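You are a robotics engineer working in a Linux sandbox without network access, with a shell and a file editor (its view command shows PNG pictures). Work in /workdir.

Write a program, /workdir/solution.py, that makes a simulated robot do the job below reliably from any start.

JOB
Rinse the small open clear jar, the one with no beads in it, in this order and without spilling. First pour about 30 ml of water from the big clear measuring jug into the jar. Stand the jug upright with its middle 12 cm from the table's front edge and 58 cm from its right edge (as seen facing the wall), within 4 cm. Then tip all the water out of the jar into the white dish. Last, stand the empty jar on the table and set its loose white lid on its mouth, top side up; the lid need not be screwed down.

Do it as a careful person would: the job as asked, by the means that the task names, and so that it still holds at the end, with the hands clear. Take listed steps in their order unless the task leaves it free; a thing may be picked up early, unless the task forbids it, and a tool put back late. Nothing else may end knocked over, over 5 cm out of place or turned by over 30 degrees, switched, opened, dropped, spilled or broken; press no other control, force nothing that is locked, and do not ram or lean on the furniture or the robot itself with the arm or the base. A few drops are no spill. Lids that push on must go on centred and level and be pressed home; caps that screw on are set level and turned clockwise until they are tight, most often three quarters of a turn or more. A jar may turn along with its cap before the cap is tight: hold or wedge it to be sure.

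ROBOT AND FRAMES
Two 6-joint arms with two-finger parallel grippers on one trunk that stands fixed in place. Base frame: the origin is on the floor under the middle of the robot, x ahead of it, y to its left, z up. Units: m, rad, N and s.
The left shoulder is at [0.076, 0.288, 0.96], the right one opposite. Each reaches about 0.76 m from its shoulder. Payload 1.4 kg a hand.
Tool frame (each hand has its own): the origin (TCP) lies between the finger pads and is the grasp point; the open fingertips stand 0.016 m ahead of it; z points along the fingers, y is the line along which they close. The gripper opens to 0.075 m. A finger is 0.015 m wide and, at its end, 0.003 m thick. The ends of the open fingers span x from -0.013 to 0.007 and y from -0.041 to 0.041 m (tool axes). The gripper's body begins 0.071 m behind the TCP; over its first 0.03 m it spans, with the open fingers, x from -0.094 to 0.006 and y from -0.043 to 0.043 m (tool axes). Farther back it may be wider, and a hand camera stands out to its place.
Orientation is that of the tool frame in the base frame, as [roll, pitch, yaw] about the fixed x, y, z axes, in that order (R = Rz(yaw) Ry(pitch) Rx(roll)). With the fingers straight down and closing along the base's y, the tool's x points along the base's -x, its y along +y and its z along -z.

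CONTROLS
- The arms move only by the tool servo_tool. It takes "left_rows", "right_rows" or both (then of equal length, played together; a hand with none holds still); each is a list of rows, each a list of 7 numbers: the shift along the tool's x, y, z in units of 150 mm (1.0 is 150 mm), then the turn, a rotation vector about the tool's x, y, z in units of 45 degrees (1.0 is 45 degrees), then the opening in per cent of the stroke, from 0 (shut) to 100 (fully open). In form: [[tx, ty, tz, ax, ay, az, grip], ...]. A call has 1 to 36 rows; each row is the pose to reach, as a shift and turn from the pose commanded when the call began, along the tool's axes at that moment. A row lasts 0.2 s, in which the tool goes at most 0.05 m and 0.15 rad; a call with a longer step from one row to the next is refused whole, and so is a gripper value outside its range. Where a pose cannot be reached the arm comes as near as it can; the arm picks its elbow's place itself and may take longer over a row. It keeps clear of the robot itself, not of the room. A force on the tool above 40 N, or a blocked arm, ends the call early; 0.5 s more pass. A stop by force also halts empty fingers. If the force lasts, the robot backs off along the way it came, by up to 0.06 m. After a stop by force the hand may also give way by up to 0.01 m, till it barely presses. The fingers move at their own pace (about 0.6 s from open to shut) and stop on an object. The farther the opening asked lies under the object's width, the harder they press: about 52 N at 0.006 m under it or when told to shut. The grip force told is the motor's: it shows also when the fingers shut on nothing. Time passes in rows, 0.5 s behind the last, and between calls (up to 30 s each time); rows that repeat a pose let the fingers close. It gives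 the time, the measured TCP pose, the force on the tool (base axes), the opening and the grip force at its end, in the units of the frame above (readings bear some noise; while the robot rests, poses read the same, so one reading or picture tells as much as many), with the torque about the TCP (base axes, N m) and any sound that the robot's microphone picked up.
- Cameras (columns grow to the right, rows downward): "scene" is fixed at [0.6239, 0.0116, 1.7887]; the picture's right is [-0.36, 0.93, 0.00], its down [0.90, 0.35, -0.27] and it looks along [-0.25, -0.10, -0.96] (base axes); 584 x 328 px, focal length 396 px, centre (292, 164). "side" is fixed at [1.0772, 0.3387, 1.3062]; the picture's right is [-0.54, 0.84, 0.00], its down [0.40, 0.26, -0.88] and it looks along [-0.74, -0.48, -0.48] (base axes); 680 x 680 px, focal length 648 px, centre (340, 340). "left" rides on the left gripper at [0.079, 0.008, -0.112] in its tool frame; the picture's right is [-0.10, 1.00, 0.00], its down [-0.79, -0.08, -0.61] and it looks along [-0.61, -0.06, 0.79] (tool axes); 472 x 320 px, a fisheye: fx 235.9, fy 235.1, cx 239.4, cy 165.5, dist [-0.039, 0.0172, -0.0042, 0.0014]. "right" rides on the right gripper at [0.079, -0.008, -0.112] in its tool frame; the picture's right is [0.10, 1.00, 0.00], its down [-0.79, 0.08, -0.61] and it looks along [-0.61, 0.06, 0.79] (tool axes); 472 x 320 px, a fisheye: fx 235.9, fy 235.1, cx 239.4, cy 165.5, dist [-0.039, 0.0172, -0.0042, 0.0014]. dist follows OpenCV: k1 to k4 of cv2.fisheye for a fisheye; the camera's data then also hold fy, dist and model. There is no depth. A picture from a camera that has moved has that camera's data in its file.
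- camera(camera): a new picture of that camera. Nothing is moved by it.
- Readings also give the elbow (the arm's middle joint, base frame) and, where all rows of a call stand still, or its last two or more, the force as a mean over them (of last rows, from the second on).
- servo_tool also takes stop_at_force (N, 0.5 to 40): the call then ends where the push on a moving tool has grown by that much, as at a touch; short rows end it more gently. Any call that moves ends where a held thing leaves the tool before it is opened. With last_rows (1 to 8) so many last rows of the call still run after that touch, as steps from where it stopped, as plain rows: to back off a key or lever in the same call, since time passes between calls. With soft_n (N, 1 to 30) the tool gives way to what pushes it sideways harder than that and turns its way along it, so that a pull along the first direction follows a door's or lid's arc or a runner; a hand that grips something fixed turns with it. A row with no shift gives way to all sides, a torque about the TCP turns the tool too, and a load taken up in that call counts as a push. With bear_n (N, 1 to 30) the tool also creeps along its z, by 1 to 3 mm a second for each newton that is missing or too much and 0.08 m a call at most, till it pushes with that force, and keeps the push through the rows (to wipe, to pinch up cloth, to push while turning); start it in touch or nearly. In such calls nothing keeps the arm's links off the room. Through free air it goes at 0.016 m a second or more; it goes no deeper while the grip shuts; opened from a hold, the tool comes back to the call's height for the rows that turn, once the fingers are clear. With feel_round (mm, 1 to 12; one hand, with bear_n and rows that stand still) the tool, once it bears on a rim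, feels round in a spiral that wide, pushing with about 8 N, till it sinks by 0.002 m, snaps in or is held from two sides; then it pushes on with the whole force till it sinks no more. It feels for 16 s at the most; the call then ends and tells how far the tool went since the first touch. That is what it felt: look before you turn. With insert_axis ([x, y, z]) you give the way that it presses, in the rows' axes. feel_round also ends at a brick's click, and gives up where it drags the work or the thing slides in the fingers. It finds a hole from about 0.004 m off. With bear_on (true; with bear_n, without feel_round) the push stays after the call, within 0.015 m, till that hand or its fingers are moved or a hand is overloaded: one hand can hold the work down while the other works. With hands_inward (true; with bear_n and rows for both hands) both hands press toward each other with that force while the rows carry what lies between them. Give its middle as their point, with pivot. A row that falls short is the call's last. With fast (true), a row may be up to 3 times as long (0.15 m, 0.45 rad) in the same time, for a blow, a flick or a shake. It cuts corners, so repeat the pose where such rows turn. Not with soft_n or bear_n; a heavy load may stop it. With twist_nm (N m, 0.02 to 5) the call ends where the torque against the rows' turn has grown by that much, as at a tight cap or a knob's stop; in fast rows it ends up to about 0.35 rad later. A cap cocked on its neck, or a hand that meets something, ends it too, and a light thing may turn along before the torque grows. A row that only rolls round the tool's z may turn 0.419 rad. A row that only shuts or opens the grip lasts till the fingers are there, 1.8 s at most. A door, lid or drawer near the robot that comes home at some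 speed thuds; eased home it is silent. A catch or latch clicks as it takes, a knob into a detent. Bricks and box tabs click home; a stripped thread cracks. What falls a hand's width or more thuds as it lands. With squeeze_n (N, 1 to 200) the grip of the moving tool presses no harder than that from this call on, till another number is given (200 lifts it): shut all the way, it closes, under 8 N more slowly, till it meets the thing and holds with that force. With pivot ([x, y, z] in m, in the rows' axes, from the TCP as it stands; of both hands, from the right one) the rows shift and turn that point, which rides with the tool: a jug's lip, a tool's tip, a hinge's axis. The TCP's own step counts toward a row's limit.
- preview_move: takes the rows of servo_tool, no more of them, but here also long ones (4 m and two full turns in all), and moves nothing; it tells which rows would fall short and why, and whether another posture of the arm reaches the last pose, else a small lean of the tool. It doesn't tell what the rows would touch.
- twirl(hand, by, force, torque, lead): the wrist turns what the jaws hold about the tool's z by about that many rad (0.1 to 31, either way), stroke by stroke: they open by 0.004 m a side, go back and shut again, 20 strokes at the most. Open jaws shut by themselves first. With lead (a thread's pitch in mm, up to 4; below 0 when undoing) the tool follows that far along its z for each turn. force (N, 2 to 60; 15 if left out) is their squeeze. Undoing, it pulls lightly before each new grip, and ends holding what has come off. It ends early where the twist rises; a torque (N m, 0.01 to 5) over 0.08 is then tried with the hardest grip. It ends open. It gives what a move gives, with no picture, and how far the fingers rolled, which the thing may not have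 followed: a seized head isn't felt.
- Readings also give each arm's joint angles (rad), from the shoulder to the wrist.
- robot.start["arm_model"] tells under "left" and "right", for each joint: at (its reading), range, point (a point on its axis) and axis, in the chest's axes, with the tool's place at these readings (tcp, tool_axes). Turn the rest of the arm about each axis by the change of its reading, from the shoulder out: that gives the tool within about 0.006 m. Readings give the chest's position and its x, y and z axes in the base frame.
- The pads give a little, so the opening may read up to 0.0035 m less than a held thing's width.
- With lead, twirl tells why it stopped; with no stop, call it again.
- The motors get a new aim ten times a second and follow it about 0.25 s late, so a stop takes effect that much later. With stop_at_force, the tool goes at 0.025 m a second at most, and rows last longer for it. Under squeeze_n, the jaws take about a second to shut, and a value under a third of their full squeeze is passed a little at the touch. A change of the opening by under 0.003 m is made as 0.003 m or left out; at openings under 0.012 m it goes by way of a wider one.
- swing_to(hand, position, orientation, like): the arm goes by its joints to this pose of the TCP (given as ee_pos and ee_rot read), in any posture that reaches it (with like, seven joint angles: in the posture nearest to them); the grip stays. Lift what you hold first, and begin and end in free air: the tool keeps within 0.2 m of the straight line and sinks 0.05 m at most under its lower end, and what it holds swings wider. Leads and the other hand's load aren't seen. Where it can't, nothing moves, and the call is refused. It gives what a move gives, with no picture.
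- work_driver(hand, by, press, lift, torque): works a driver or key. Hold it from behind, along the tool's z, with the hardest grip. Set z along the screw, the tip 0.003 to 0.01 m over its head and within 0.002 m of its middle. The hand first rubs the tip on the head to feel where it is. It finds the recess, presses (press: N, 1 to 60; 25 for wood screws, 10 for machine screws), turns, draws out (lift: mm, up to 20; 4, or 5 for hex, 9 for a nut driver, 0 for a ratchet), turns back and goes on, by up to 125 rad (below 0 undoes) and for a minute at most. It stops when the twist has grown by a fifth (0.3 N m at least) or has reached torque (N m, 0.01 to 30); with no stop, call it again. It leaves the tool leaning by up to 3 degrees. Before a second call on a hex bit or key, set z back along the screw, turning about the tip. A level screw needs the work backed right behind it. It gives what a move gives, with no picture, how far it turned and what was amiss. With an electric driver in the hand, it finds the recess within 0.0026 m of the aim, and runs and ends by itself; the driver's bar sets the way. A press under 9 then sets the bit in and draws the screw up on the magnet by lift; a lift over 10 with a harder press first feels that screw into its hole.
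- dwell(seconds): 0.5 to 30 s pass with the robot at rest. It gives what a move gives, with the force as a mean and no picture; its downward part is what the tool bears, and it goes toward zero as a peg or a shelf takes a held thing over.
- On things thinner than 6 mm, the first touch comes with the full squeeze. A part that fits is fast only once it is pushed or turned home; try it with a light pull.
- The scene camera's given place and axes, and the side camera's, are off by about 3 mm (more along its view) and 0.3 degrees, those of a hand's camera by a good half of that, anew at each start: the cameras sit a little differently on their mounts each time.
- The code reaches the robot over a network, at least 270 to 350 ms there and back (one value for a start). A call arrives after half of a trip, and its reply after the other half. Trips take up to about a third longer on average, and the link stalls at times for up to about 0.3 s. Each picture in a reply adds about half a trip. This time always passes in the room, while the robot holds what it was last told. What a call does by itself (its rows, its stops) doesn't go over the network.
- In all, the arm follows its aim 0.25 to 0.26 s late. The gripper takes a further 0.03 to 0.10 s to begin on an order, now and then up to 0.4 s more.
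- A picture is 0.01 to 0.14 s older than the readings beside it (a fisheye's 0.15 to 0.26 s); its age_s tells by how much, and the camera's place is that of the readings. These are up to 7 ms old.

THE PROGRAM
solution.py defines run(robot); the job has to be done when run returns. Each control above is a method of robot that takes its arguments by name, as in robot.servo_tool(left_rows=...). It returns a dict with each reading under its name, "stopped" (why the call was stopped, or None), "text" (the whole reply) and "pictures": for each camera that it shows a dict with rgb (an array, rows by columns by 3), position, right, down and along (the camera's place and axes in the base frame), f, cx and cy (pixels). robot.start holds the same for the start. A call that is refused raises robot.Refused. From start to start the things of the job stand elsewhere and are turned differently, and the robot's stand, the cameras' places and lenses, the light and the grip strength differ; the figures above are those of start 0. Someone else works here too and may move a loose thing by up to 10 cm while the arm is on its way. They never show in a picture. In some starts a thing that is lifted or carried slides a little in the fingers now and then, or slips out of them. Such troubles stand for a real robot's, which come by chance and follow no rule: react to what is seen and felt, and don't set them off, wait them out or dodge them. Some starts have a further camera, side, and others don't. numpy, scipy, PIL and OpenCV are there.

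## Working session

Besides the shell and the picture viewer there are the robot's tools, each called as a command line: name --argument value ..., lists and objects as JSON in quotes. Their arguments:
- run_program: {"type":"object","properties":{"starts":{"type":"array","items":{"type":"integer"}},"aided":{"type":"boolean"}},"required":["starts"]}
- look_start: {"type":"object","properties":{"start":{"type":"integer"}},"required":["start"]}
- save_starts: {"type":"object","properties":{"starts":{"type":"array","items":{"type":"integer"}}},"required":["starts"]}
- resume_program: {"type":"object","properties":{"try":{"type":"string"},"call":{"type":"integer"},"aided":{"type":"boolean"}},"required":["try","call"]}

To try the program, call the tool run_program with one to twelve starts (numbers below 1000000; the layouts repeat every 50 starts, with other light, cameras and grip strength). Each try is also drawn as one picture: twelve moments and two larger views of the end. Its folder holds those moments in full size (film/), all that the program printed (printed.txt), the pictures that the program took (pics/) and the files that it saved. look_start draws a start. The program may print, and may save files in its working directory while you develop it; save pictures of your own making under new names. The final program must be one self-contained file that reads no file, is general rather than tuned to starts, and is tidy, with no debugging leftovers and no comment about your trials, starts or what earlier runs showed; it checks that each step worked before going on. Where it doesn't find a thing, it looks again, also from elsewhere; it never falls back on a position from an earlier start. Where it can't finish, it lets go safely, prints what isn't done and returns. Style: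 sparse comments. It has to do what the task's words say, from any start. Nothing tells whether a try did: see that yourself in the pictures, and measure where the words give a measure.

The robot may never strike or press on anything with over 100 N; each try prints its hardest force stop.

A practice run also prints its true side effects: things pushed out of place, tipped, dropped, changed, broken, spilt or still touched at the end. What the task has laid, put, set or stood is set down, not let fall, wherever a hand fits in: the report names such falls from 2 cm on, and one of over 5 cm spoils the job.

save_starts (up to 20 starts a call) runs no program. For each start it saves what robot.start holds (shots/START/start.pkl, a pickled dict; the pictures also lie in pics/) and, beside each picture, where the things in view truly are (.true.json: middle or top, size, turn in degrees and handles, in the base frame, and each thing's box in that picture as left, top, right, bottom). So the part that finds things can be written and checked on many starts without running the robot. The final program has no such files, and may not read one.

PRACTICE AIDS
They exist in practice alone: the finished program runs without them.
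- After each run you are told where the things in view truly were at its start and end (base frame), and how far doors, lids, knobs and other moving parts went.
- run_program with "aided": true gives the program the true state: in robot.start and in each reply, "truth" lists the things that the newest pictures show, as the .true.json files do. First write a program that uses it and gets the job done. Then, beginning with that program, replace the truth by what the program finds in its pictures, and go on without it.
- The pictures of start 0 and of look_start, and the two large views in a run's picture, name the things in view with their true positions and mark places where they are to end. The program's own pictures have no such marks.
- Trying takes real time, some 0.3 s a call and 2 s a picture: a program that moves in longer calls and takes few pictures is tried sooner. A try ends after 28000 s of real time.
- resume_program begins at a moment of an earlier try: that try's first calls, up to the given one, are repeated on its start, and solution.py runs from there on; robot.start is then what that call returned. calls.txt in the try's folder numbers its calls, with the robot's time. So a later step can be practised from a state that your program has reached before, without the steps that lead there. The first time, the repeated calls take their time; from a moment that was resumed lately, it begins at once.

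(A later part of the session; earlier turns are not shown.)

```bash
cd /workdir; cat parts/h_job.py
```

```text
# --------------------------------------------------------------------- job

WANTED_ML, LEAST_ML = 30.0, 24.0
JUG_FROM_FRONT, JUG_FROM_RIGHT = 0.12, 0.58
TRIES = 8

# The least ratings at which a thing counts as seen, by the fixed camera and by a hand's.
FOUND = {"jar": (0.2, 0.3), "lid": (0.5, 0.42), "dish": (0.2, 0.3), "jug": (0.45, 0.37)}


def least(name, view):
    return FOUND[name][view.dist is not None]


def mirrored(arm, x, y, z, yaw, lean):
    side = 1 if arm.side == "left" else -1
    return pose([x, side * y, z], aim(side * yaw * RAD, lean * RAD))


class Job:
    def __init__(self, robot):
        self.robot, self.table = robot, Table()
        self.arms = self.left, self.right = Arm(robot, "left"), Arm(robot, "right")
        self.planner = Planner(self.arms, self.table)
        self.things, self.grips = self.table.things, {}
        self.overview, self.jug_measured, self.level = None, False, USUAL_LEVEL
        self.misses, self.failures = dict.fromkeys(FOUND, 0), 0
        self.scene_shift, self.seen_table_z = np.zeros(3), TABLE_Z
        self.poured, self.dish_used, self.capped = 0.0, False, False

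    # Looking

    def facing(self, arm, point):
        """The bearing along which to look at a point or reach for it; each new attempt comes from another side."""
        return bearing(point - BASES[arm.side]) + (0, 0.4, -0.4)[self.failures % 3]

    def see(self, arm=None):
        camera = arm.side if arm else "scene"
        view = View(self.robot.camera(camera=camera)["pictures"][camera], arm, self.dish_used)
        if not arm:
            view.at = shifted(view.at, self.scene_shift)
        for other in self.arms:
            if other is not arm:
                centres, radii = other.balls(other.q, load=LOADS[None])
                view.mask_balls(centres, radii + 0.005)
        return view

    def look(self, arm, *viewpoint):
        arm.opening = 0.0
        self.planner.go(arm, self.planner.viewpoint(arm, *viewpoint))
        return self.see(arm)

    def park(self, arm):
        arm.opening, rest = 0.0, mirrored(arm, 0.2, 0.5, 1.0, 52, 11)
        if norm(place(arm.target) - place(rest)) > 0.01:
            self.planner.go(arm, rest)

    def prepare(self):
        for arm in self.arms:
            arm.opening, views = 0.0, []
            if arm.target[2, 3] < 0.95:
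                arm.move(pose([*place(arm.target)[:2], 0.96], aim(0, 20 * RAD)))
            for stop in ((0.45, 0.28, 0.99, 45, 25), (0.33, 0.3, 0.99, -20, 10), (0.2, 0.5, 1.0, 52, 11)):
                self.planner.go(arm, mirrored(arm, *stop))
                views.append(self.see(arm))
            arm.calibrate(wrist_skew(views))
        for view in views:
            view.at = self.right.pose_at(view.q) @ view.mount
        views.append(self.see())
        front = table_edge(views, vec(0.6, -0.5, TABLE_Z), Y, -X)
        right = front and table_edge(views, vec(0.62 - front, -0.45, TABLE_Z), 0.4 * X, -Y)
        if right is None:
            raise Trouble("the table's edges were not found")
        self.table.front, self.table.right = 0.6 - front, -0.45 - right
        self.survey(views[-1])

    def survey(self, view):
        """Finds the things from above; what has not moved keeps its finer place."""
        self.overview = view
        if self.capped:
            seat, score = locate("lid", view, spots(place(self.things["jar"]) + UP * LID_SEAT, 0.018, 0.003))
            self.capped = score > least("lid", view)
            if self.capped:
                return
        for name in FOUND:
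            foot, score = locate(name, view, self.table.spots(0.003))
            if score < least(name, view) or self.misses[name] > 1:
                self.things.pop(name, None)
                self.misses[name] = 0
            elif name not in self.things or apart(self.things[name], pose(foot)) > 0.02:
                self.note(name, view, foot)
        self.table.map_clutter(view)

    def note(self, name, view, foot):
        self.things[name] = pose(foot)
        if name == "jug":
            self.things[name], self.jug_measured = measure_jug([view], [foot])[0], False

    def find(self, name):
        """A thing's pose; where the fixed camera has missed it, the hands look over the table."""
        for y in (0.25, 0.0, -0.25):
            if name not in self.things:
                arm, middle = self.right if y < 0 else self.left, vec(self.table.front + 0.17, y, TABLE_Z)
                view, feet = self.look(arm, middle, 0.38, (-0.7, 0, 0.7), 0, 65 * RAD), self.table.spots(0.003)
                foot, score = locate(name, view, feet[np.abs(feet[:, 1] - y) < 0.22])
                if score > least(name, view) + 0.08:
                    self.note(name, view, foot)
                self.park(arm)
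        if name not in self.things:
            raise Trouble("the %s was not found" % name)
        return self.things[name]

    def confirm(self, name, view, faint=False):
        """Updates a thing's place from a close view; true if it stands where it was thought to."""
        thought = place(self.things[name])
        foot, score = locate(name, view, spots(thought, 0.024, 0.003))
        elsewhere, rival = locate(name, view, spots(thought, 0.12, 0.003))
        if rival > max(score + 0.04, least(name, view)) + 0.08:
            foot = elsewhere
        elif score < least(name, view) * (0.75 if faint else 1):
            self.misses[name] += 1
            raise Trouble("the %s is not where it was" % name)
        self.things[name], self.misses[name] = pose(foot, axes(self.things[name])), 0
        return norm((foot - thought)[:2]) < 0.022

    def look_down_at(self, name, arm):
        middle = place(self.things[name]) + 0.03 * UP
        return self.confirm(name, self.look(arm, middle, 0.24, (-0.29, 0.0, 0.95), self.facing(arm, middle), 70 * RAD))

    def look_across_jar(self, view, way):
        """A low view along `way` corrects the jar's place, all but its distance, which it tells badly."""
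        foot = place(self.things["jar"])
        if not self.confirm("jar", view, faint=True):
            raise Trouble("the jar has been moved")
        ring = place(self.things["jar"]) + UP * JAR_RING_Z
        self.things["jar"] = shifted(self.things["jar"], view.onto_plane(ring, foot, heading(way)))

    def look_at_jug(self, likely_yaw=None):
        arm, views, feet = self.right, [], []
        for side in (1, -1):
            middle = place(self.things["jug"]) + 0.08 * UP
            azimuth = self.facing(arm, middle) + side * 50 * RAD
            views.append(self.look(arm, middle, 0.27, (-0.38, 0.42 * side, 0.82), azimuth, 52 * RAD))
            if not self.confirm("jug", views[-1]):
                raise Trouble("the jug has been moved")
            feet.append(place(self.things["jug"]))
        if likely_yaw is None:
            foot, score = locate("jug", self.overview, spots(feet[0], 0.024, 0.003))
            if score > least("jug", self.overview):
                views, feet = views + [self.overview], feet + [foot]
        self.things["jug"], self.level = measure_jug(views, feet, likely_yaw)
        self.jug_measured = True

    def check_unmoved(self, name, view):
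        here, around = (locate(name, view, spots(place(self.things[name]), reach, 0.003))[1] for reach in (0.015, 0.12))
        if around > max(least(name, view), here + 0.2):
            raise Trouble("the %s has been moved" % name)

    # Picking up and setting down

    def easiest(self, arm, grip, thing):
        tools = thing @ grip.poses
        twist = np.abs(wrap(bearing(tools[:, :3, 2]) - self.facing(arm, place(thing))))
        ease = grip.ease(self.planner, arm, tools)
        best = np.argmax(ease.clip(None, 0.8) - 0.15 * twist)
        return grip.poses[best], ease[best]

    def reach_for(self, arm, grip, grasp=None):
        """Brings the open hand round the thing, having seen just before that it is there."""
        name, arm.opening = grip.thing, grip.opening
        for _ in range(3):
            chosen = self.easiest(arm, grip, self.things[name])[0] if grasp is None else grasp
            self.planner.go(arm, grip.before(self.things[name] @ chosen))
            if name == "jug":
                self.check_unmoved(name, self.see())
            elif grip is JAR_TO_TIP:
                self.look_across_jar(self.see(arm), bearing(arm.target[:3, 2]))
            elif not self.confirm(name, self.see(arm)):
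                continue
            self.grips[arm] = grip
            return arm.move(self.things[name] @ chosen, 0.05)
        raise Trouble("the %s does not stay in place" % name)

    def lift(self, arm, grip):
        name = grip.thing
        arm.grip(0.0, squeeze_n=grip.squeeze)
        if not grip.widths[0] < arm.width < grip.widths[1]:
            self.let_go(arm)
            self.jug_measured &= name != "jug"
            raise Trouble("the fingers missed the %s" % name)
        held = inv(arm.tool) @ self.things.pop(name)
        if grip is BY_HANDLE:
            held = inv(pose(place(inv(held)) * [1, 0, 1], axes(grip.poses[0])))
        elif grip is not BY_RIM:
            held[1, 3] = 0.0
        arm.holds, arm.held, arm.held_width = name, held, arm.width
        if name == "jug":
            arm.bear(JUG_WEIGHT)
        arm.rise(CARRY_HEIGHT, 0.04, learn=0)
        if name == "jug":
            arm.weigh()

    def let_go(self, arm):
        arm.holds = None
        arm.grip(self.grips[arm].opening)
        arm.move(self.grips.pop(arm).before(arm.target), 0.06)

    def slid(self, arm):
        return max(0, turn_of(axes(BY_HANDLE.poses[0] @ arm.held))[1]) if self.grips[arm] is BY_HANDLE else 0

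    def landing(self, arm, stands):
        """The tool's poses for setting down; a jug whose handle has slid in the fingers lands on its toe."""
        return stands @ pose(JUG_TOE, about(Y, self.slid(arm))) @ pose(-JUG_TOE) @ inv(arm.held)

    def set_down(self, arm, where):
        name, end = arm.holds, self.landing(arm, where)
        self.planner.go(arm, shifted(end, UP * CARRY_HEIGHT))
        arm.move(shifted(end, UP * (0 if arm.weight else -0.003)), 0.03, learn=0)
        if arm.weight:
            arm.bear(0.0)
        if self.grips[arm] is BY_HANDLE:
            arm.grip(0.0, squeeze_n=10)
            arm.move(pose(place(where @ inv(arm.held)), axes(end)), 0.02, learn=0)
        self.things[name] = where
        self.let_go(arm)

    def best_stand(self, arm, feet, worth, turn_cost=0.1):
        """Of these places, in any turn, the one where the held thing is best set down."""
        index, yaw = combinations(np.arange(len(feet)), np.arange(-180, 180, 10) * RAD)
        stands = pose(feet[index], about(UP, yaw))
        tools, grip = self.landing(arm, stands), self.grips[arm]
        leaving = self.planner.ease(arm, grip.before(tools), (), grip.opening, LOADS[None])
        ease = np.minimum(self.planner.ease(arm, tools), leaving)
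        turned = np.abs(wrap(bearing(tools[:, :3, 1]) - bearing(arm.target[:3, 1])))
        return stands[np.argmax(2 * ease.clip(None, 0.6) + worth[index] - turn_cost * turned)]

    def put_aside(self, arm):
        feet, now = self.table.spots(0.02), place(arm.target @ arm.held)
        spare = self.table.room(feet) - POSTS[arm.holds][2]
        worth = (spare / 0.02).clip(None, 1) * 2 - 4 * norm((feet - now)[:, :2])
        top = np.argsort(-worth)[:60]
        self.set_down(arm, self.best_stand(arm, feet[top], worth[top]))

    def recover(self):
        for arm in self.arms:
            if arm.holds:
                self.put_aside(arm)
            elif arm in self.grips:
                self.let_go(arm)
            self.park(arm)
        self.survey(self.see())

    # Filling the jar

    @property
    def jug_goal(self):
        return vec(self.table.front + JUG_FROM_FRONT, self.table.right + JUG_FROM_RIGHT, TABLE_Z)

    def handle_ease(self, jugs):
        return BY_HANDLE.ease(self.planner, self.right, jugs @ BY_HANDLE.poses[0], WHOLE_JUG)

    def turn_jug(self):
        """Takes the jug by its rim and stands it so that its handle is easier to take."""
        arm, jug = self.right, self.things["jug"]
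        feet = spots(place(jug), 0.12, 0.03)
        feet = feet[(self.table.room(feet, WHOLE_JUG) > 0.066) & (norm(feet - self.jug_goal) > 0.06)]
        feet = np.concatenate([feet, place(jug)[None]])
        index, by = combinations(np.arange(len(feet)), np.arange(-165, 166, 15) * RAD)
        share = np.linspace(0, 1, 5)[:, None]
        ways = pose(place(jug) + share[..., None] * (feet[index] - place(jug)), about(UP, yaw_of(jug) + share * by))
        askew = np.abs(wrap(yaw_of(ways[-1]) - bearing(feet[index] - BASES["right"])))
        handy = self.handle_ease(ways[-1] @ pose(rot=about(UP, np.array([[-6], [6]]) * RAD))).min(0)
        worth = 2 * handy.clip(0, 0.7) - 0.5 * askew - 3 * norm(feet[index] - place(jug)) - 0.1 * np.abs(by)
        options = []
        for grasp in BY_RIM.poses[BY_RIM.ease(self.planner, arm, jug @ BY_RIM.poses) > 0.1]:
            lifted = shifted(ways @ grasp, UP * CARRY_HEIGHT)
            carry = self.planner.ease(arm, lifted, WHOLE_JUG, 0.01, load_balls("jug", inv(grasp)))
            ease = np.minimum(carry.min(0), BY_RIM.ease(self.planner, arm, ways[[0, -1]] @ grasp).min(0))
            score = worth + ease.clip(None, 0.6) + 30 * (ease - 0.15).clip(None, 0)
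            options.append((score.max(), grasp, ways[-1, np.argmax(score)]))
        if not options:
            raise Trouble("the jug is out of reach")
        _, grasp, stand = max(options, key=lambda option: option[0])
        self.reach_for(arm, BY_RIM, grasp)
        self.lift(arm, BY_RIM)
        self.jug_measured = False
        self.set_down(arm, stand)
        self.look_at_jug(yaw_of(stand))

    def plan_pouring(self, feet):
        """How well the jar could be filled at these places and then be taken, and which way the spout should point."""
        onset, held = brimming_tilt(self.level), inv(BY_HANDLE.poses[0])
        askew, load = np.arange(0, 51, 10)[:, None] * RAD, load_balls("jug", held)
        ways = bearing(feet - BASES["right"]) + askew
        jugs = pouring(feet, ways, np.array([FIRST_TILT, onset / 2, onset, onset + 6 * RAD])[:, None, None], onset)
        pour = self.planner.ease(self.right, jugs @ inv(held), WHOLE_JUG + ("jar", "left"), 0.02, load).min(0)
        pour = np.minimum(pour, (place(jugs[0])[..., 0] - self.table.front) / 0.04) - 0.25 * askew
        grasps = pose(feet)[:, None] @ JAR_TO_TIP.poses[::2]
        take = JAR_TO_TIP.ease(self.planner, self.left, grasps, WHOLE_JUG + ("right",)).max(1)
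        best = np.argmax(pour, 0), np.arange(len(feet))
        return np.min([pour[best], take, (norm((feet - self.jug_goal)[:, :2]) - 0.09) / 0.03], 0), ways[best]

    def move_jar(self):
        """Stands the jar where it is easier to fill, if there is need and such a place."""
        foot, feet = place(self.things["jar"]), self.table.spots(0.015)
        now = self.plan_pouring(foot[None])[0][0]
< truncated lines 309-321 >
...    self.things["jar"] = pose(place(self.things["jar"]))
        self.park(arm)

    def arrange(self):
        """Stands the jar and the jug so that the jug can be taken by its handle and poured."""
        for name in FOUND:
            self.find(name)
        if not self.jug_measured:
            self.look_at_jug()
            self.park(self.right)
        self.move_jar()
        for _ in range(4):
            if self.handle_ease(self.things["jug"][None])[0] > 0.25:
                return self.park(self.right)
            self.turn_jug()
        raise Trouble("the jug's handle is out of reach")

    def watch_jar(self, way):
        """Brings the left camera to where it sees the jar and the coming jug from the side."""
        arm, grasp, onset = self.left, BY_HANDLE.poses[0], brimming_tilt(self.level)
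        from_above = place(self.things["jar"])
        stayed, foot = self.look_down_at("jar", arm), place(self.things["jar"])
        if not stayed:
            # A small difference may also lie in the cameras.
            self.scene_shift += 0.4 * (foot - from_above) * (norm(foot - from_above) < 0.035)
            raise Trouble("the jar has been moved")
        coming = np.array([self.things["jug"], *pouring(foot, way, np.linspace(FIRST_TILT, onset, 3), onset)]) @ grasp
        postures = self.right.solve(np.array([BY_HANDLE.before(coming[0]), *coming]))
        taken = self.right.balls(postures, BY_HANDLE.opening, load_balls("jug", inv(grasp)))
        view = self.look(arm, foot + UP * JAR_RING_Z, 0.24, (-0.29, -0.14, 0.95), way - 85 * RAD, 24 * RAD, taken)
        self.look_across_jar(view, way + np.pi / 2)
        self.scene_shift += place(self.things["jar"]) - from_above

    def aim_sideways(self, most):
        """Corrects the jug's place in the right hand by where its water is seen from above."""
        arm = self.right
        arm.held = arm.held @ pose(Y * np.clip(water_aside(self.see(), arm.tool @ arm.held, self.level), -most, most))

    def watch_jug(self):
        """Corrects the jug's pose in the right hand by what the left hand sees."""
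        arm, view = self.right, self.see(self.left)
        thought = arm.tool @ arm.held
        seen, score = fit_held_jug(view, thought, place(inv(arm.held)))
        if score < 0.33:
            raise Trouble("the jug was not seen beside the jar")
        arm.held = inv(arm.tool) @ shifted(seen, view.onto_plane(apply(seen, JUG_LIP), place(thought), thought[:3, 1]))
        if inv(arm.held)[2, 3] - BY_HANDLE.poses[0, 2, 3] > 0.015 or self.slid(arm) > 22 * RAD:
            raise Trouble("the jug has slid too far in the fingers")
        if locate("jar", view, spots(place(self.things["jar"]), 0.006, 0.002))[1] < 0.85 * least("jar", view):
            raise Trouble("the jar has been moved")
        return view

    def pour(self, way):
        arm, onset = self.right, brimming_tilt(self.level)
        jar = place(self.things["jar"])

        def tool(tilt):
            return pouring(jar, way, tilt, onset) @ inv(arm.held)

        self.planner.go(arm, tool(FIRST_TILT))
        tilt = FIRST_TILT
        for end in (FIRST_TILT, 0.55 * onset, onset - 10 * RAD, onset - 4 * RAD):
            arm.run(arm.solve(tool(np.linspace(tilt, end, 8)[1:])), 0.06, learn=0.5)
            tilt, dry = end, self.watch_jug()
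            self.aim_sideways(0.015 if tilt < 0.6 * onset else 0.005)
        foot, dry = refine(rate_ring, dry, jar, (1.0,), 0.003)[0], None if self.poured else dry
        limit = onset + 8 * RAD
        for _ in range(3):
            rise = 0.0
            for _ in range(60):
                if self.poured + 1.3 * rise >= WANTED_ML - 3 or tilt > limit:
                    break
                tilt += 0.05 * RAD * max(0, (9 if self.poured < 5 else 6) - rise)
                arm.follow([arm.solve(tool(tilt))], learn=0.15 * (self.poured == 0))
                self.poured, before = water_in_jar(self.see(self.left), foot, dry), self.poured
                rise = max(0, self.poured - before)
                limit = tilt + 3.5 * RAD if rise > 1 else limit
            arm.follow(arm.solve(tool(tilt - np.array([3, 5]) * RAD)), learn=0)
            self.robot.dwell(seconds=1.5)
            self.poured = water_in_jar(self.see(self.left), foot, dry)
            if self.poured > WANTED_ML - 5 or tilt > limit:
                break
            tilt -= 1.0 * RAD
            arm.move(tool(tilt), 0.02, apply(arm.held, JUG_LIP), learn=0)
        back = shifted(tool(np.linspace(tilt - 6 * RAD, FIRST_TILT, 12)), np.outer(np.linspace(0, 0.009, 12), UP))
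        arm.run(arm.solve(back), 0.06)
        if self.poured < LEAST_ML:
            raise Trouble("too little water ran into the jar")

    def fill(self):
        if self.poured >= LEAST_ML:
            return
        self.arrange()
        if not self.confirm("jar", self.see()):
            raise Trouble("the jar has been moved")
        way = self.plan_pouring(place(self.things["jar"])[None])[1][0]
        self.watch_jar(way)
        self.reach_for(self.right, BY_HANDLE)
        self.lift(self.right, BY_HANDLE)
        self.pour(way)
        print("About %.0f ml are in the jar." % self.poured)

    def stand_jug(self):
        arm = self.right
        self.park(self.left)
        if not arm.holds:
            self.find("jug")
            self.look_at_jug()
            if apart(self.things["jug"], pose(self.jug_goal)) < 0.024:
                return self.park(arm)
            grip = BY_HANDLE if self.handle_ease(self.things["jug"][None])[0] > 0.25 else BY_RIM
            self.reach_for(arm, grip)
            self.lift(arm, grip)
        feet = spots(self.jug_goal, 0.016, 0.008)
        stand = self.best_stand(arm, feet, -40 * norm(feet - self.jug_goal))
        self.jug_measured = False
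        self.set_down(arm, stand @ pose(0.006 * X))
        self.park(arm)
        self.confirm("jug", self.see())
        if apart(self.things["jug"], pose(self.jug_goal)) > 0.028:
            raise Trouble("the jug does not stand at its place")

    def check_jug(self):
        view = self.see()
        foot, score = locate("jug", view, spots(self.jug_goal, 0.03, 0.003))
        if self.failures or score < least("jug", view) or apart(pose(foot), pose(self.jug_goal)) > 0.03:
            self.stand_jug()

    # Emptying and closing the jar

    def plan_tipping(self):
        """The tool's poses as a function of the jar's tilt, in degrees."""
        arm, dish = self.left, place(self.things["dish"])
        _, spin, drift, rise = choices = np.array(combinations(
            np.arange(-180, 180, 10) * RAD, np.arange(-45, 46, 15) * RAD, (-0.2, 0, 0.2), (0.008, 0.018, 0.028)))
        tilts = np.array([30, 50, 70, 90, 105, 118])[:, None] * RAD
        held = arm.held @ pose(rot=about(UP, bearing(inv(arm.held)[:3, 2])))
        tools = tipping(dish, *choices, tilts) @ inv(held)
        over_table = self.planner.ease(arm, shifted(tools, -0.018 * UP), ("dish",))
        ease = np.minimum(over_table, self.planner.ease(arm, tools, load=LOADS[None]) + 0.2).min(0)
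        turned = np.abs(wrap(bearing(tools[0, :, :3, 1]) - bearing(arm.target[:3, 1])))
        best = np.argmax(ease.clip(None, 0.8) - 0.25 * np.abs(spin) - 0.3 * np.abs(drift) - 5 * rise - 0.05 * turned)
        if ease[best] < 0:
            raise Trouble("the jar cannot be tipped over the dish")
        return lambda tilt: tipping(place(self.things["dish"]), *choices[:, best], np.asarray(tilt) * RAD) @ inv(held)

    def beside_dish(self, tool):
        """An upright pose near where the tipping begins that leaves the dish in the fixed camera's sight."""
        arm, upright, dish = self.left, tool(0.01), place(self.things["dish"])
        side, turned = combinations(np.arange(-90, 91, 15) * RAD, np.arange(-60, 61, 15) * RAD)
        feet = dish - 0.088 * heading(bearing(upright[:3, 2]) + turned + side) + CARRY_HEIGHT * UP
        tools = pose(feet, about(UP, turned) @ axes(upright @ arm.held)) @ inv(arm.held)
        centres, radii = arm.balls(arm.solve(tools))
        sight = unit(place(self.overview.at) - dish)
        in_sight = (norm(np.cross(centres - dish, sight)) - radii).min(-1).clip(None, 0.045)
        cost = apart(tools, arm.target) + 2 * apart(tools, tool(33)) + 0.1 * np.abs(turned) + 0.1 * np.abs(side)
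        return tools[np.argmax(2 * self.planner.ease(arm, tools).clip(None, 0.6) + 15 * in_sight - cost)]

    def stand_jar(self):
        """Stands the jar where its lid is easily brought to it."""
        arm, feet, lid = self.left, self.table.spots(0.02), place(self.find("lid"))
        room = self.table.room(feet)
        feet, room = feet[room > 0.04], room[room > 0.04]
        capping = BY_SKIRT.ease(self.planner, arm, pose(feet + UP * LID_SEAT)[:, None] @ BY_SKIRT.poses[::3]).max(1)
        worth = 2 * capping.clip(None, 0.8) + 20 * room.clip(0, 0.065) - 3 * norm(feet - lid)
        top = np.argsort(-worth)[:30]
        self.set_down(arm, self.best_stand(arm, feet[top], worth[top]))
        self.things["jar"] = pose(place(self.things["jar"]))

    def empty(self):
        arm = self.left
        for name in ("dish", "lid", "jar"):
            self.find(name)
        for name in ("dish", "jar"):
            self.look_down_at(name, arm)
        self.reach_for(arm, JAR_TO_TIP)
        self.lift(arm, JAR_TO_TIP)
        for _ in range(3):
            tool, dish = self.plan_tipping(), self.things["dish"]
            self.planner.go(arm, self.beside_dish(tool))
            self.confirm("dish", self.see())
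            if apart(dish, self.things["dish"]) < 0.012:
                self.things["dish"] = dish
                break
        else:
            raise Trouble("the dish does not stay in place")
        self.planner.go(arm, tool(33))
        self.dish_used = True
        # Tipped slowly, the water would cling to the jar's wall and run off beside the dish.
        arm.follow(arm.solve(tool(np.r_[35, 39, np.arange(45, 108, 7.6), 112, 116, 118])), learn=0)
        self.robot.dwell(seconds=3)
        arm.run(arm.solve(tool(np.linspace(118, 30, 20))), 0.14)
        self.stand_jar()
        view = self.see(arm)
        self.confirm("jar", view, faint=True)
        if water_in_jar(view, place(self.things["jar"])) > 11:
            raise Trouble("there is still water in the jar")

    def lid_seen(self, view, thought, shift, tilt):
        lid, score = fit(rate_lid_edges, view, thought, np.array([shift] * 3 + [tilt, tilt, 0]), (3.0, 2.0, 1.0))
        if score < 0.3:
            raise Trouble("the lid is not where it was")
        return lid

    def take_lid(self):
        arm = self.left
        self.reach_for(arm, BY_SKIRT)
        self.things["lid"] = self.lid_seen(self.see(arm), self.things["lid"], 0.004, 0.005)
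        self.seen_table_z = self.things["lid"][2, 3]
        self.lift(arm, BY_SKIRT)

    def hover_lid(self):
        """Brings the lid over the jar, and measures both in one picture."""
        arm = self.left
        above = self.best_stand(arm, place(self.things["jar"])[None] + UP * (JAR_HEIGHT + 0.02), np.zeros(1), 0.3)
        self.planner.go(arm, above @ inv(arm.held))
        view = self.see(arm)
        arm.held = inv(arm.tool) @ self.lid_seen(view, arm.tool @ arm.held, 0.003, 0.04)
        view.mask_balls(apply(arm.tool, arm.load[:, :3]), arm.load[:, 3])
        self.confirm("jar", view, faint=True)
        return apart(self.things["jar"], arm.tool @ arm.held) < 0.008

    def hook_lid(self):
        """Tilted, the lid's low edge is laid against the jar's neck, which centres it; then it is let down level."""
        arm = self.left
        mouth = pose(place(self.things["jar"]) + UP * JAR_HEIGHT, about(UP, bearing(arm.target[:3, 2])))
        turned = pose(rot=about(UP, yaw_of(arm.target @ arm.held) - yaw_of(mouth)))
        ways = np.array([mouth @ hooking(side) @ turned @ inv(arm.held) for side in (1, -1)])
        for tool in ways[np.argmax(self.planner.ease(arm, ways, ("jar",)).min(1).clip(None, 0.5))]:
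            arm.move(tool, 0.02, place(arm.held), learn=0)
        # Opened only a little at first, the fingers keep the lid from sliding off while it settles.
        arm.holds, self.capped = None, True
        arm.grip(arm.width + 0.005)
        self.let_go(arm)

    def centre_lid(self):
        """Lid and jar are equally wide, so a light pinch on both brings a lid that hangs on the rim into line."""
        arm, jar, last = self.left, self.things["jar"], np.zeros(3)
        seat, tools = shifted(jar, UP * LID_SEAT), jar @ JAR_AND_LID.poses
        for pinches in range(4):
            view = self.see(arm)
            lid = self.lid_seen(view, seat, 0.005, 0.1)
            if likeness("lid", view, place(lid)[None])[0] < 0.35:
                raise Trouble("the lid was not seen on the jar")
            leaning, proud = lid[:3, 2] * [1, 1, 0], lid[2, 3] - LID_SEAT - (jar[2, 3] + self.seen_table_z) / 2
            if max(norm(leaning) / 0.07, proud / 0.004) < 1 + 0.15 * (pinches + self.failures):
                return
            closing = tools[:, :3, 1]
            worth = 5 * np.abs(closing @ leaning) - 0.6 * np.abs(closing @ last) + 0.1 * closing @ arm.target[:3, 1]
            tool = tools[np.argmax(3 * JAR_AND_LID.ease(self.planner, arm, tools).clip(None, 0.6) + worth)]
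            self.planner.go(arm, JAR_AND_LID.before(tool))
            self.grips[arm], last = JAR_AND_LID, tool[:3, 1]
            arm.move(tool, 0.05)
            arm.grip(0.0, squeeze_n=JAR_AND_LID.squeeze)
            self.let_go(arm)
        raise Trouble("the lid does not lie level")

    def cap(self):
        arm, jar = self.left, self.find("jar")
        if self.capped:
            arm.opening = JAR_AND_LID.opening
            self.planner.go(arm, JAR_AND_LID.before(jar @ self.easiest(arm, JAR_AND_LID, jar)[0]))
        else:
            self.find("lid")
            self.take_lid()
            if not any(self.hover_lid() for _ in range(4)):
                raise Trouble("the jar does not stay in place")
            self.hook_lid()
        self.centre_lid()
        self.park(arm)


def run(robot):
    job = Job(robot)
    steps = [(job.prepare, "finding the table"),
             (job.fill, "pouring 30 ml into the jar"),
             (job.stand_jug, "standing the jug at its place"),
             (job.empty, "emptying the jar into the dish"),
             (job.cap, "setting the lid on the jar"),
             (job.check_jug, "checking that the jug is still at its place")]
    while steps and job.failures <= TRIES + 1:
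        try:
            if job.failures:
                job.recover()
            if job.failures >= TRIES:
                break
            steps[0][0]()
            steps, job.failures = steps[1:], 0
        except (Trouble, robot.Refused) as trouble:
            print("While %s: %s." % (steps[0][1], trouble))
            job.failures += 1
    print("Not done: %s." % "; ".join(what for _, what in steps) if steps else "Done.")
```

```bash
cd /workdir; cat parts/e_see.py
```

```text
# ------------------------------------------------------------------ things
# A thing's frame has its origin under its middle; the jug's x points to the spout.
# A rating tells how well a picture agrees with each trial place: about 0 for bare table.

JAR_RADIUS, JAR_HEIGHT, JAR_RING, JAR_RING_Z = 0.0216, 0.058, 0.0212, 0.046
JAR_BORE, JAR_FLOOR, LABEL_Z = 0.0205, 0.0025, 0.0285
JAR_LIP = np.array([0.0195, 0.0, JAR_HEIGHT])
LID_RADIUS, LID_HEIGHT, LID_SEAT = 0.0222, 0.012, 0.052
DISH_RADIUS, DISH_HEIGHT = 0.039, 0.023
JUG_HEIGHT, JUG_FLOOR, USUAL_LEVEL = 0.145, 0.003, 0.037
JUG_LIP = np.array([0.0715, 0.0, JUG_HEIGHT])
HANDLE_BEND = np.linspace(0, np.pi / 2, 7)
HANDLE = np.concatenate([vec(np.linspace(-0.06, -0.071, 3), 0, 0.1335),
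                         vec(-0.075 - 0.0195 * np.sin(HANDLE_BEND), 0, 0.114 + 0.0195 * np.cos(HANDLE_BEND)),
                         np.linspace([-0.0945, 0, 0.107], [-0.09, 0, 0.035], 12)])

# A patch of each thing (radius, height), the radius of the table round it, and its likely tints against that table.
PATCHES = {"jar": (0.012, 0.006, 0.042, [(-0.14, 0.0, 0.0), (-0.21, 0.048, -0.045),
                                         (-0.04, 0.02, -0.017), (-0.15, -0.035, 0.02)]),
           "lid": (0.012, 0.012, 0.033, [(0.22, -0.01, 0.01)]),
           "dish": (0.022, 0.012, 0.053, [(0.0, -0.055, 0.035)]),
           "used dish": (0.022, 0.012, 0.053, [(0.0, -0.055, 0.035), (-0.06, -0.03, 0.012), (-0.12, -0.005, -0.01)]),
           "jug": (0.034, 0.035, 0.09, [(-0.19, 0.045, -0.04), (-0.15, 0.018, -0.016)])}
TINT_SPREAD = np.array([0.13, 0.03, 0.025])


def circle(radius, z, count=32):
    return np.asarray(radius)[..., None] * heading(np.arange(count) * 2 * np.pi / count) + np.asarray(z)[..., None] * UP


def spots(middle, reach, step):
    span = np.arange(-reach, reach + step / 2, step)
    offsets = vec(*combinations(span, span), 0)
    return middle + offsets[norm(offsets) <= reach + 1e-6]


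def soft(value, half):
    return value / (np.abs(value) + half)


def seen_mean(values, clear):
    seen = clear > 0.9
    return (values * seen).sum(-1) / np.maximum(seen.sum(-1), 0.5 * seen.shape[-1])


def seen_median(readings):
    return np.ma.median(np.ma.array(readings[:3], mask=[readings[3] < 0.9] * 3), -1).filled(9.0)


def table_edge(views, start, along, outward):
    """How far `outward` from `start` the first long step in brightness lies."""
    steps, found = np.arange(0, 0.45, 0.002), []
    lines = start + steps[:, None, None] * outward + np.linspace(0, 1, 60)[:, None] * along
    for view in views:
        inner, on, outer = view.across(lines, 1.6)
        strength = np.abs(seen_mean(soft(inner[0] - outer[0], 0.06), np.minimum(inner[3], outer[3])))
        first = np.argmax(strength > 0.65)
        if first:
            found.append(steps[first + np.argmax(strength[first:first + 10])])
    return np.median(found) if found else None


def rate_ring(view, feet, scale):
    """The white ring under the jar's neck is bright, but for its far side when that is seen from low down."""
    toward = place(view.at) - feet - UP * JAR_RING_Z
    angles = np.linspace(-np.pi, np.pi, 48, endpoint=False)
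    near = ((120 * RAD - np.abs(angles)) / (15 * RAD)).clip(np.sign(unit(toward)[:, 2:] - 0.8), 1)
    ring = JAR_RING * heading(bearing(toward)[:, None] + angles) + UP * (JAR_RING_Z - 0.0005 * (1 - near[..., None]))
    inner, on, outer = view.across(feet[:, None] + ring, scale * max(1, round(0.27 / norm(toward).mean(), 1)))
    ridge = near * (on[0] - (inner[0] + outer[0]) / 2) - 0.35 * np.abs(near * (inner[0] - outer[0]))
    return seen_mean(soft(ridge, 0.04).clip(-0.3), on[3])


def rate_jar(view, feet, scale):
    """From close by, the jar's faint outline counts as well as its ring."""
    if view.dist is None:
        return rate_ring(view, feet, scale)
    toward = (place(view.at) - feet)[:, None]
    facing, half = bearing(toward), np.arccos((JAR_RADIUS / norm(toward[..., :2])).clip(0, 1))
    base = JAR_RADIUS * heading(facing + np.linspace(-1.4, 1.4, 16)) + 0.001 * UP
    sides = JAR_RADIUS * heading(facing + np.array([half, -half])) + np.linspace(0.004, 0.042, 10)[:, None] * UP
    edges = view.follows(feet[:, None] + base, 2.0).mean(-1) + view.follows(feet[:, None] + sides, 2.0).mean((0, 2))
    return 0.6 * rate_ring(view, feet, scale) + 0.4 * edges


def rate_lid(view, feet, scale):
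    inner, on, outer = view.across(feet[:, None] + circle(LID_RADIUS, LID_HEIGHT), scale)
    return seen_mean(soft(inner[0] - outer[0], 0.15), on[3])


def rate_dish(view, feet, scale):
    inner, on, outer = view.across(feet[:, None] + circle(DISH_RADIUS, DISH_HEIGHT), scale)
    return seen_mean(soft((inner[0] + 2 * on[0]) / 3 - outer[0], 0.12), on[3])


def jug_radius(z):
    return 0.051 + 0.0075 * np.asarray(z) / JUG_HEIGHT


def jug_ring(z, angles):
    spout = 0.013 * np.exp(-(angles / 0.33) ** 2) * ((z - JUG_HEIGHT) / 0.025 + 1).clip(0) ** 2
    return (jug_radius(z) + spout)[..., None] * heading(angles) + z[..., None] * UP


def outline(line, eyes, half_axes):
    """Both outlines of a tube round `line`, seen from the eyes; its section is an ellipse."""
    sideways = unit(np.cross(np.gradient(line, axis=0), line - eyes[:, None]))
    reach = sideways * half_axes ** 2 / norm(sideways * half_axes)[..., None]
    return np.stack([line + reach, line - reach], 1)


def rate_jug_edges(view, poses, scale, handle=0.8):
    eyes = apply(inv(poses), place(view.at))
    heights = np.linspace(0.005, 0.135, 20)
    parts = ((1.0, jug_ring(np.array(JUG_HEIGHT), np.linspace(-np.pi, np.pi, 60))[None, None]),
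             (0.7, circle(0.0505, 0.002, 40)[None, None]),
             (0.8, outline(heights[:, None] * UP, eyes, jug_radius(heights)[:, None])),
             (handle, outline(HANDLE, eyes, np.array([0.005, 0.0105, 0.005]))))
    return sum(weight * view.follows(apply(poses[:, None], part), scale).mean((1, 2))
               for weight, part in parts if weight)


def rate_water(view, feet, scale, level=np.array([USUAL_LEVEL])):
    inner, on, outer = view.across(feet[:, None] + circle(jug_radius(level[:, None]) - 0.002, level[:, None]), scale)
    teal = inner - outer
    return seen_mean(soft(teal[1] - teal[2] - 0.3 * teal[0], 0.04), on[3])


RATINGS = {"jar": rate_jar, "lid": rate_lid, "dish": rate_dish, "jug": rate_water}


def likeness(name, view, feet):
    radius, z, around, tints = PATCHES["used dish" if name == "dish" and view.dish_used else name]
    rings = circle(np.resize([radius, radius / 2], 18), z, 18), circle(np.resize([0, 0.008, 0.016], 30) + around, 0, 30)
    patch, table = (seen_median(view.read(view.project(feet[:, None] + points), 1.5)) for points in rings)
    unlike = norm(((patch - table).T[:, None] - tints) / (TINT_SPREAD + [0, 0.3, 0.3] * np.abs(tints))).min(1)
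    return 1 / (1 + 3 * (unlike - 0.8).clip(0) ** 2)


def refine(rate, view, start, scales, loose):
    """`loose` is how far the height may differ from that of the start."""
    best = start
    for scale in scales:
        best, score = maximise(lambda p: rate(view, p, scale) - 0.01 * ((p[:, 2] - start[2]) / loose) ** 2,
                               best, np.array([0.002, 0.002, min(0.002, loose)]) * scale, 10, 60)
    return best, score


def locate(name, view, feet):
    """The likeliest of the trial places on the table, refined, with its rating."""
    rate, (scales, loose) = RATINGS[name], ((1.0,), 0.001) if view.dist is None else ((2.0, 1.0), 0.004)
    scores = rate(view, feet, scales[0])
    top = np.argsort(-scores)[:2000]
    feet, scores, found = feet[top], scores[top] * likeness(name, view, feet[top]), []
    for _ in range(6):
        start = feet[np.argmax(scores)]
        scores[norm(feet - start) < 0.012] = -1
        best, score = refine(rate, view, start, scales, loose)
        found.append((best, score * likeness(name, view, best[None])[0]))
    return max(found, key=lambda pair: pair[1])


def fit(rate, view, start, spread, scales, pivot=np.zeros(3)):
    """The pose near `start` that rates best; `spread` is its likely shift and turn, in its own axes."""
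    def trial(x):
        x = x * spread
        return start @ pose(pivot + x[..., :3], turn(x[..., 3:])) @ pose(-pivot)

    best = np.zeros(6)
    for scale in scales:
        best, score = maximise(lambda x: rate(view, trial(x), scale) - 0.015 * (x * x).sum(-1),
                               best, [0.33 * scale] * 6, 14, 90)
    return trial(best), score


def fit_held_jug(view, thought, grip):
    """The jug's pose and rating; its handle may have turned about the point `grip` and slid through the fingers."""
    angle, ahead, drop = combinations(np.arange(-4, 37, 2) * RAD, np.arange(-0.032, 0.021, 0.004),
                                      np.arange(-0.008, 0.06, 0.004))
    shifts = ahead[:, None] * np.cross(thought[:3, 1], UP) - drop[:, None] * UP
    trials = shifted(thought, shifts) @ pose(grip, about(Y, angle)) @ pose(-grip)
    likeliest = np.argsort(2 * norm(shifts) - rate_jug_edges(view, trials, 2.0))[:3]
    spread = np.array([0.005, 0.003, 0.005, 0.0, 0.04, 0.0])
    fits = [fit(rate_jug_edges, view, start, spread, (2.0, 1.0), grip) for start in (thought, *trials[likeliest])]
    return max(fits, key=lambda pair: pair[1] - 2 * norm(place(pair[0]) - place(thought)))


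def rate_lid_edges(view, poses, scale):
    near = bearing(apply(inv(poses[0]), place(view.at))) + np.linspace(-1.3, 1.3, 16)
    top, skirt = circle(LID_RADIUS, LID_HEIGHT, 48), LID_RADIUS * heading(near)
    return view.follows(apply(poses, top), scale).mean(-1) + 0.4 * view.follows(apply(poses, skirt), scale).mean(-1)


def measure_jug(views, feet, likely_yaw=None):
    """The standing jug's pose and its water level; hand cameras count most."""
    def rate(view, x, scale, handle):
        edges = rate_jug_edges(view, pose(x[:, :3], about(UP, x[:, 4])), scale, handle)
        return edges + 0.7 * rate_water(view, x[:, :3], scale, x[:, 3]) - 0.02 * ((x[:, 2] - TABLE_Z) / 0.005) ** 2

    yaws = np.arange(-180, 180, 3) * RAD
    votes, fits = 0 if likely_yaw is None else 0.3 * np.cos(yaws - likely_yaw), []
    for view, foot in zip(views, feet):
        best = np.r_[foot, USUAL_LEVEL, 0]
        for scale in (2.0, 1.0):
            steps = np.array([0.002, 0.002, 0.001, 0.003, 0]) * scale
            best, _ = maximise(lambda x: rate(view, x, scale, 0), best, steps, 10, 60)
        votes = votes + rate_jug_edges(view, pose(best[:3], about(UP, yaws)), 1.5)
        fits.append(best[:4])
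    yaw, steps = yaws[np.argmax(votes)], [0.0015, 0.0015, 0.001, 0.002, 0.04]
    fits = [maximise(lambda x: rate(view, x, 1.0, 0.8), np.r_[start, yaw], steps)[0]
            for view, start in zip(views, fits)]
    best = np.average(fits, 0, [0.01 if view.dist is None else 1 for view in views])
    return pose(best[:3], about(UP, best[4])), best[3]


def jug_cells():
    span = np.arange(-0.06, 0.06, 0.003)
    cells = vec(*combinations(span, span, np.arange(JUG_FLOOR, JUG_HEIGHT, 0.001)))
    return cells[norm(cells[:, :2]) < jug_radius(cells[:, 2]) - 0.002]


def brimming_tilt(level):
    """The tilt at which a jug that is filled so far begins to pour."""
    cells = jug_cells()
    to_brim = JUG_LIP - 0.006 * X - cells
    return np.quantile(np.arctan2(to_brim[:, 2], to_brim[:, 0]), (cells[:, 2] > level).mean())


def water_aside(view, jug, level):
    """How far to the side of the tilted jug's supposed middle the front of its water is seen from above."""
    cells = jug_cells()
    points = apply(jug, cells)
    surface = points[np.abs(points[:, 2] - np.quantile(points[:, 2], (cells[:, 2] < level).mean())) < 0.001]
    aside = jug[:3, 1]
    ahead, middle = np.cross(aside, UP), surface.mean(0)
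    rows = ((surface - middle) @ ahead).max() - np.arange(0.0, 0.05, 0.002)
    offsets, outward = np.arange(-22, 23) * 0.001, np.outer([1, -1], np.arange(70) * 0.001)
    across = (offsets[:, None] + outward[:, None])[..., None, None]
    _, blue, red, clear = view.read(view.project(middle + rows[:, None] * ahead + across * aside), 1.0)
    if (clear > 0.98).mean() < 0.3:
        return 0.0
    wet = ((blue - red - np.percentile((blue - red)[clear > 0.98], 15)) / 0.04 - 0.7).clip(0, 1)
    uneven = ((wet[0] - wet[1]) ** 2 * (clear.min(0) > 0.98)).sum((1, 2))
    best = np.argmin(uneven[5:-5]) + 5
    return offsets[best] if uneven[[best - 5, best + 5]].min() > uneven[best] + 40 else 0.0


def water_in_jar(view, foot, dry=None):
    """Millilitres in the jar, from the height of its dark teal surface; `dry` is the same view without water."""
    toward = place(view.at) - foot
    u, z = combinations(np.arange(-0.018, 0.0185, 0.001), np.arange(-0.03, 0.05, 0.0005))
    points = foot + u[:, None] * heading(bearing(toward) + np.pi / 2) + z[:, None] * UP

    def tint(seen, shade):
        light, blue, red, _ = seen.read(seen.project(np.concatenate([points, foot + circle(0.045, 0.0)])), 1.2)
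        values = blue - red - shade * light
        return values[:len(points)] - np.median(values[len(points):])

    signal = tint(view, 0) if dry is None else tint(view, 0.2) - tint(dry, 0.2)
    slant = np.sqrt(JAR_BORE ** 2 - u * u) * (toward[2] - z) / norm(toward[:2])
    depths = np.arange(0, 0.04, 0.00025)
    within = np.abs(z - JAR_FLOOR - depths[:, None]) < slant
    strongest = max(0.05, np.percentile(signal[within.any(0)], 94))
    hidden = (np.abs(z + 1.1 * slant - LABEL_Z) < 0.0095) | (np.abs(z + slant - JAR_RING_Z) < 0.003)
    votes = within @ (signal / strongest - 0.55).clip(-0.4 * ~hidden, 0.4) / within.sum(1)
    return 1e6 * np.pi * JAR_BORE ** 2 * depths[np.argmax(votes)] * (votes.max() > 0.05)
```

```bash
cd /workdir; sed -n 300,328p parts/h_job.py; cat dev/wjcache.py; cat dev/sub.py; cat dev/mk.sh; cat dev/dryall.sh; ls /tmp/wj.pkl
```

```text
        grasps = pose(feet)[:, None] @ JAR_TO_TIP.poses[::2]
        take = JAR_TO_TIP.ease(self.planner, self.left, grasps, WHOLE_JUG + ("right",)).max(1)
        best = np.argmax(pour, 0), np.arange(len(feet))
        return np.min([pour[best], take, (norm((feet - self.jug_goal)[:, :2]) - 0.09) / 0.03], 0), ways[best]

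    def move_jar(self):
        """Stands the jar where it is easier to fill, if there is need and such a place."""
        foot, feet = place(self.things["jar"]), self.table.spots(0.015)
        now = self.plan_pouring(foot[None])[0][0]
        if now > 0.4:
            return
        feet = feet[(self.table.room(feet, ("jar",)) > 0.042) & (norm(feet - BASES["right"]) < 0.65)]
        ease = self.plan_pouring(feet)[0]
        worth = 3 * ease.clip(None, 0.8) + 12 * self.table.room(feet, ("jar",)).clip(0, 0.07) - 2 * norm(feet - foot)
        top = np.argsort(-worth)[:30]
        if ease[top[0]] < now + 0.15:
            return
        arm = max(self.arms, key=lambda a: min(0.3, self.easiest(a, JAR_TO_MOVE, self.things["jar"])[1]))
        self.reach_for(arm, JAR_TO_MOVE)
        self.lift(arm, JAR_TO_MOVE)
        self.set_down(arm, self.best_stand(arm, feet[top], worth[top]))
        self.things["jar"] = pose(place(self.things["jar"]))
        self.park(arm)

    def arrange(self):
        """Stands the jar and the jug so that the jug can be taken by its handle and poured."""
        for name in FOUND:
            self.find(name)
        if not self.jug_measured:
exec(open('dev/common.py').read()); exec(open('dev/wj.py').read())
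u, z = combinations(np.arange(-0.018, 0.0185, 0.001), np.arange(-0.03, 0.05, 0.0005))
def grab(view,foot):
    toward = place(view.at) - foot
    points = foot + u[:, None] * heading(bearing(toward) + np.pi / 2) + z[:, None] * UP
    return view.read(view.project(np.concatenate([points, foot + circle(0.045, 0.0)])), 1.2).astype('f4')
D=pickle.load(open('/tmp/wj.pkl','rb')) if os.path.exists('/tmp/wj.pkl') else {}
for d in sorted(glob.glob('runs/03[1-9]_*')+glob.glob('runs/04*')):
    if d in D or not os.path.exists(d+'/log.pkl'): continue
    L=pickle.load(open(d+'/log.pkl','rb')); out=[]
    if not L or len(L)<10 or 'arms' not in L[1][3]: continue
    for dry,foot,I in pours(L):
        v=logview(L,dry); out.append(dict(kind='pour',toward=place(v.at)-foot,dry=grab(v,foot),idx=I,wet=[grab(logview(L,i),foot) for i in I],settled=[L[i-1][0]=='dwell' for i in I]))
    for i,(n,kw,r,nt) in enumerate(L[:-1]):
        if n=='camera' and nt['where']=='empty/see' and kw['camera']=='left':
            v=logview(L,i); foot=locate('jar',v,spots(place(nt['things']['jar']),0.024,0.003))[0]
            out.append(dict(kind='empty',toward=place(v.at)-foot,dry=None,idx=[i],wet=[grab(v,foot)]))
    D[d]=out
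pickle.dump(D,open('/tmp/wj.pkl','wb')); print(len(D))
def sub(p,*pairs):
    p='/workdir/'+p; s=open(p).read()
    for a,b in zip(pairs[::2],pairs[1::2]):
        assert s.count(a)==1,(p,a,s.count(a)); s=s.replace(a,b)
    open(p,'w').write(s)
def between(p,a,b,new):
    p='/workdir/'+p; s=open(p).read(); i=s.index(a); j=s.index(b,i) if b else len(s)
    open(p,'w').write(s[:i]+new+s[j:])
#!/bin/bash
cd /workdir
python3 - "$@" <<'P'
import glob,sys
src='\n\n\n'.join(open(f).read().strip('\n') for f in sorted(glob.glob('parts/*.py')))+'\n'
for a in sys.argv[1:]: src+=open('dev/%s.py'%a).read()
compile(src,'s','exec'); open('solution.py','w').write(src); print(len(src.split('\n')),'lines')
P
cd /workdir
(python3 dev/dry.py "$@" $(seq 0 4) $(seq 6 24) > /tmp/d1.txt 2>&1 &  python3 dev/dry.py "$@" $(seq 25 49) > /tmp/d2.txt 2>&1; wait); cat /tmp/d1.txt /tmp/d2.txt | cut -c1-330
/tmp/wj.pkl
```

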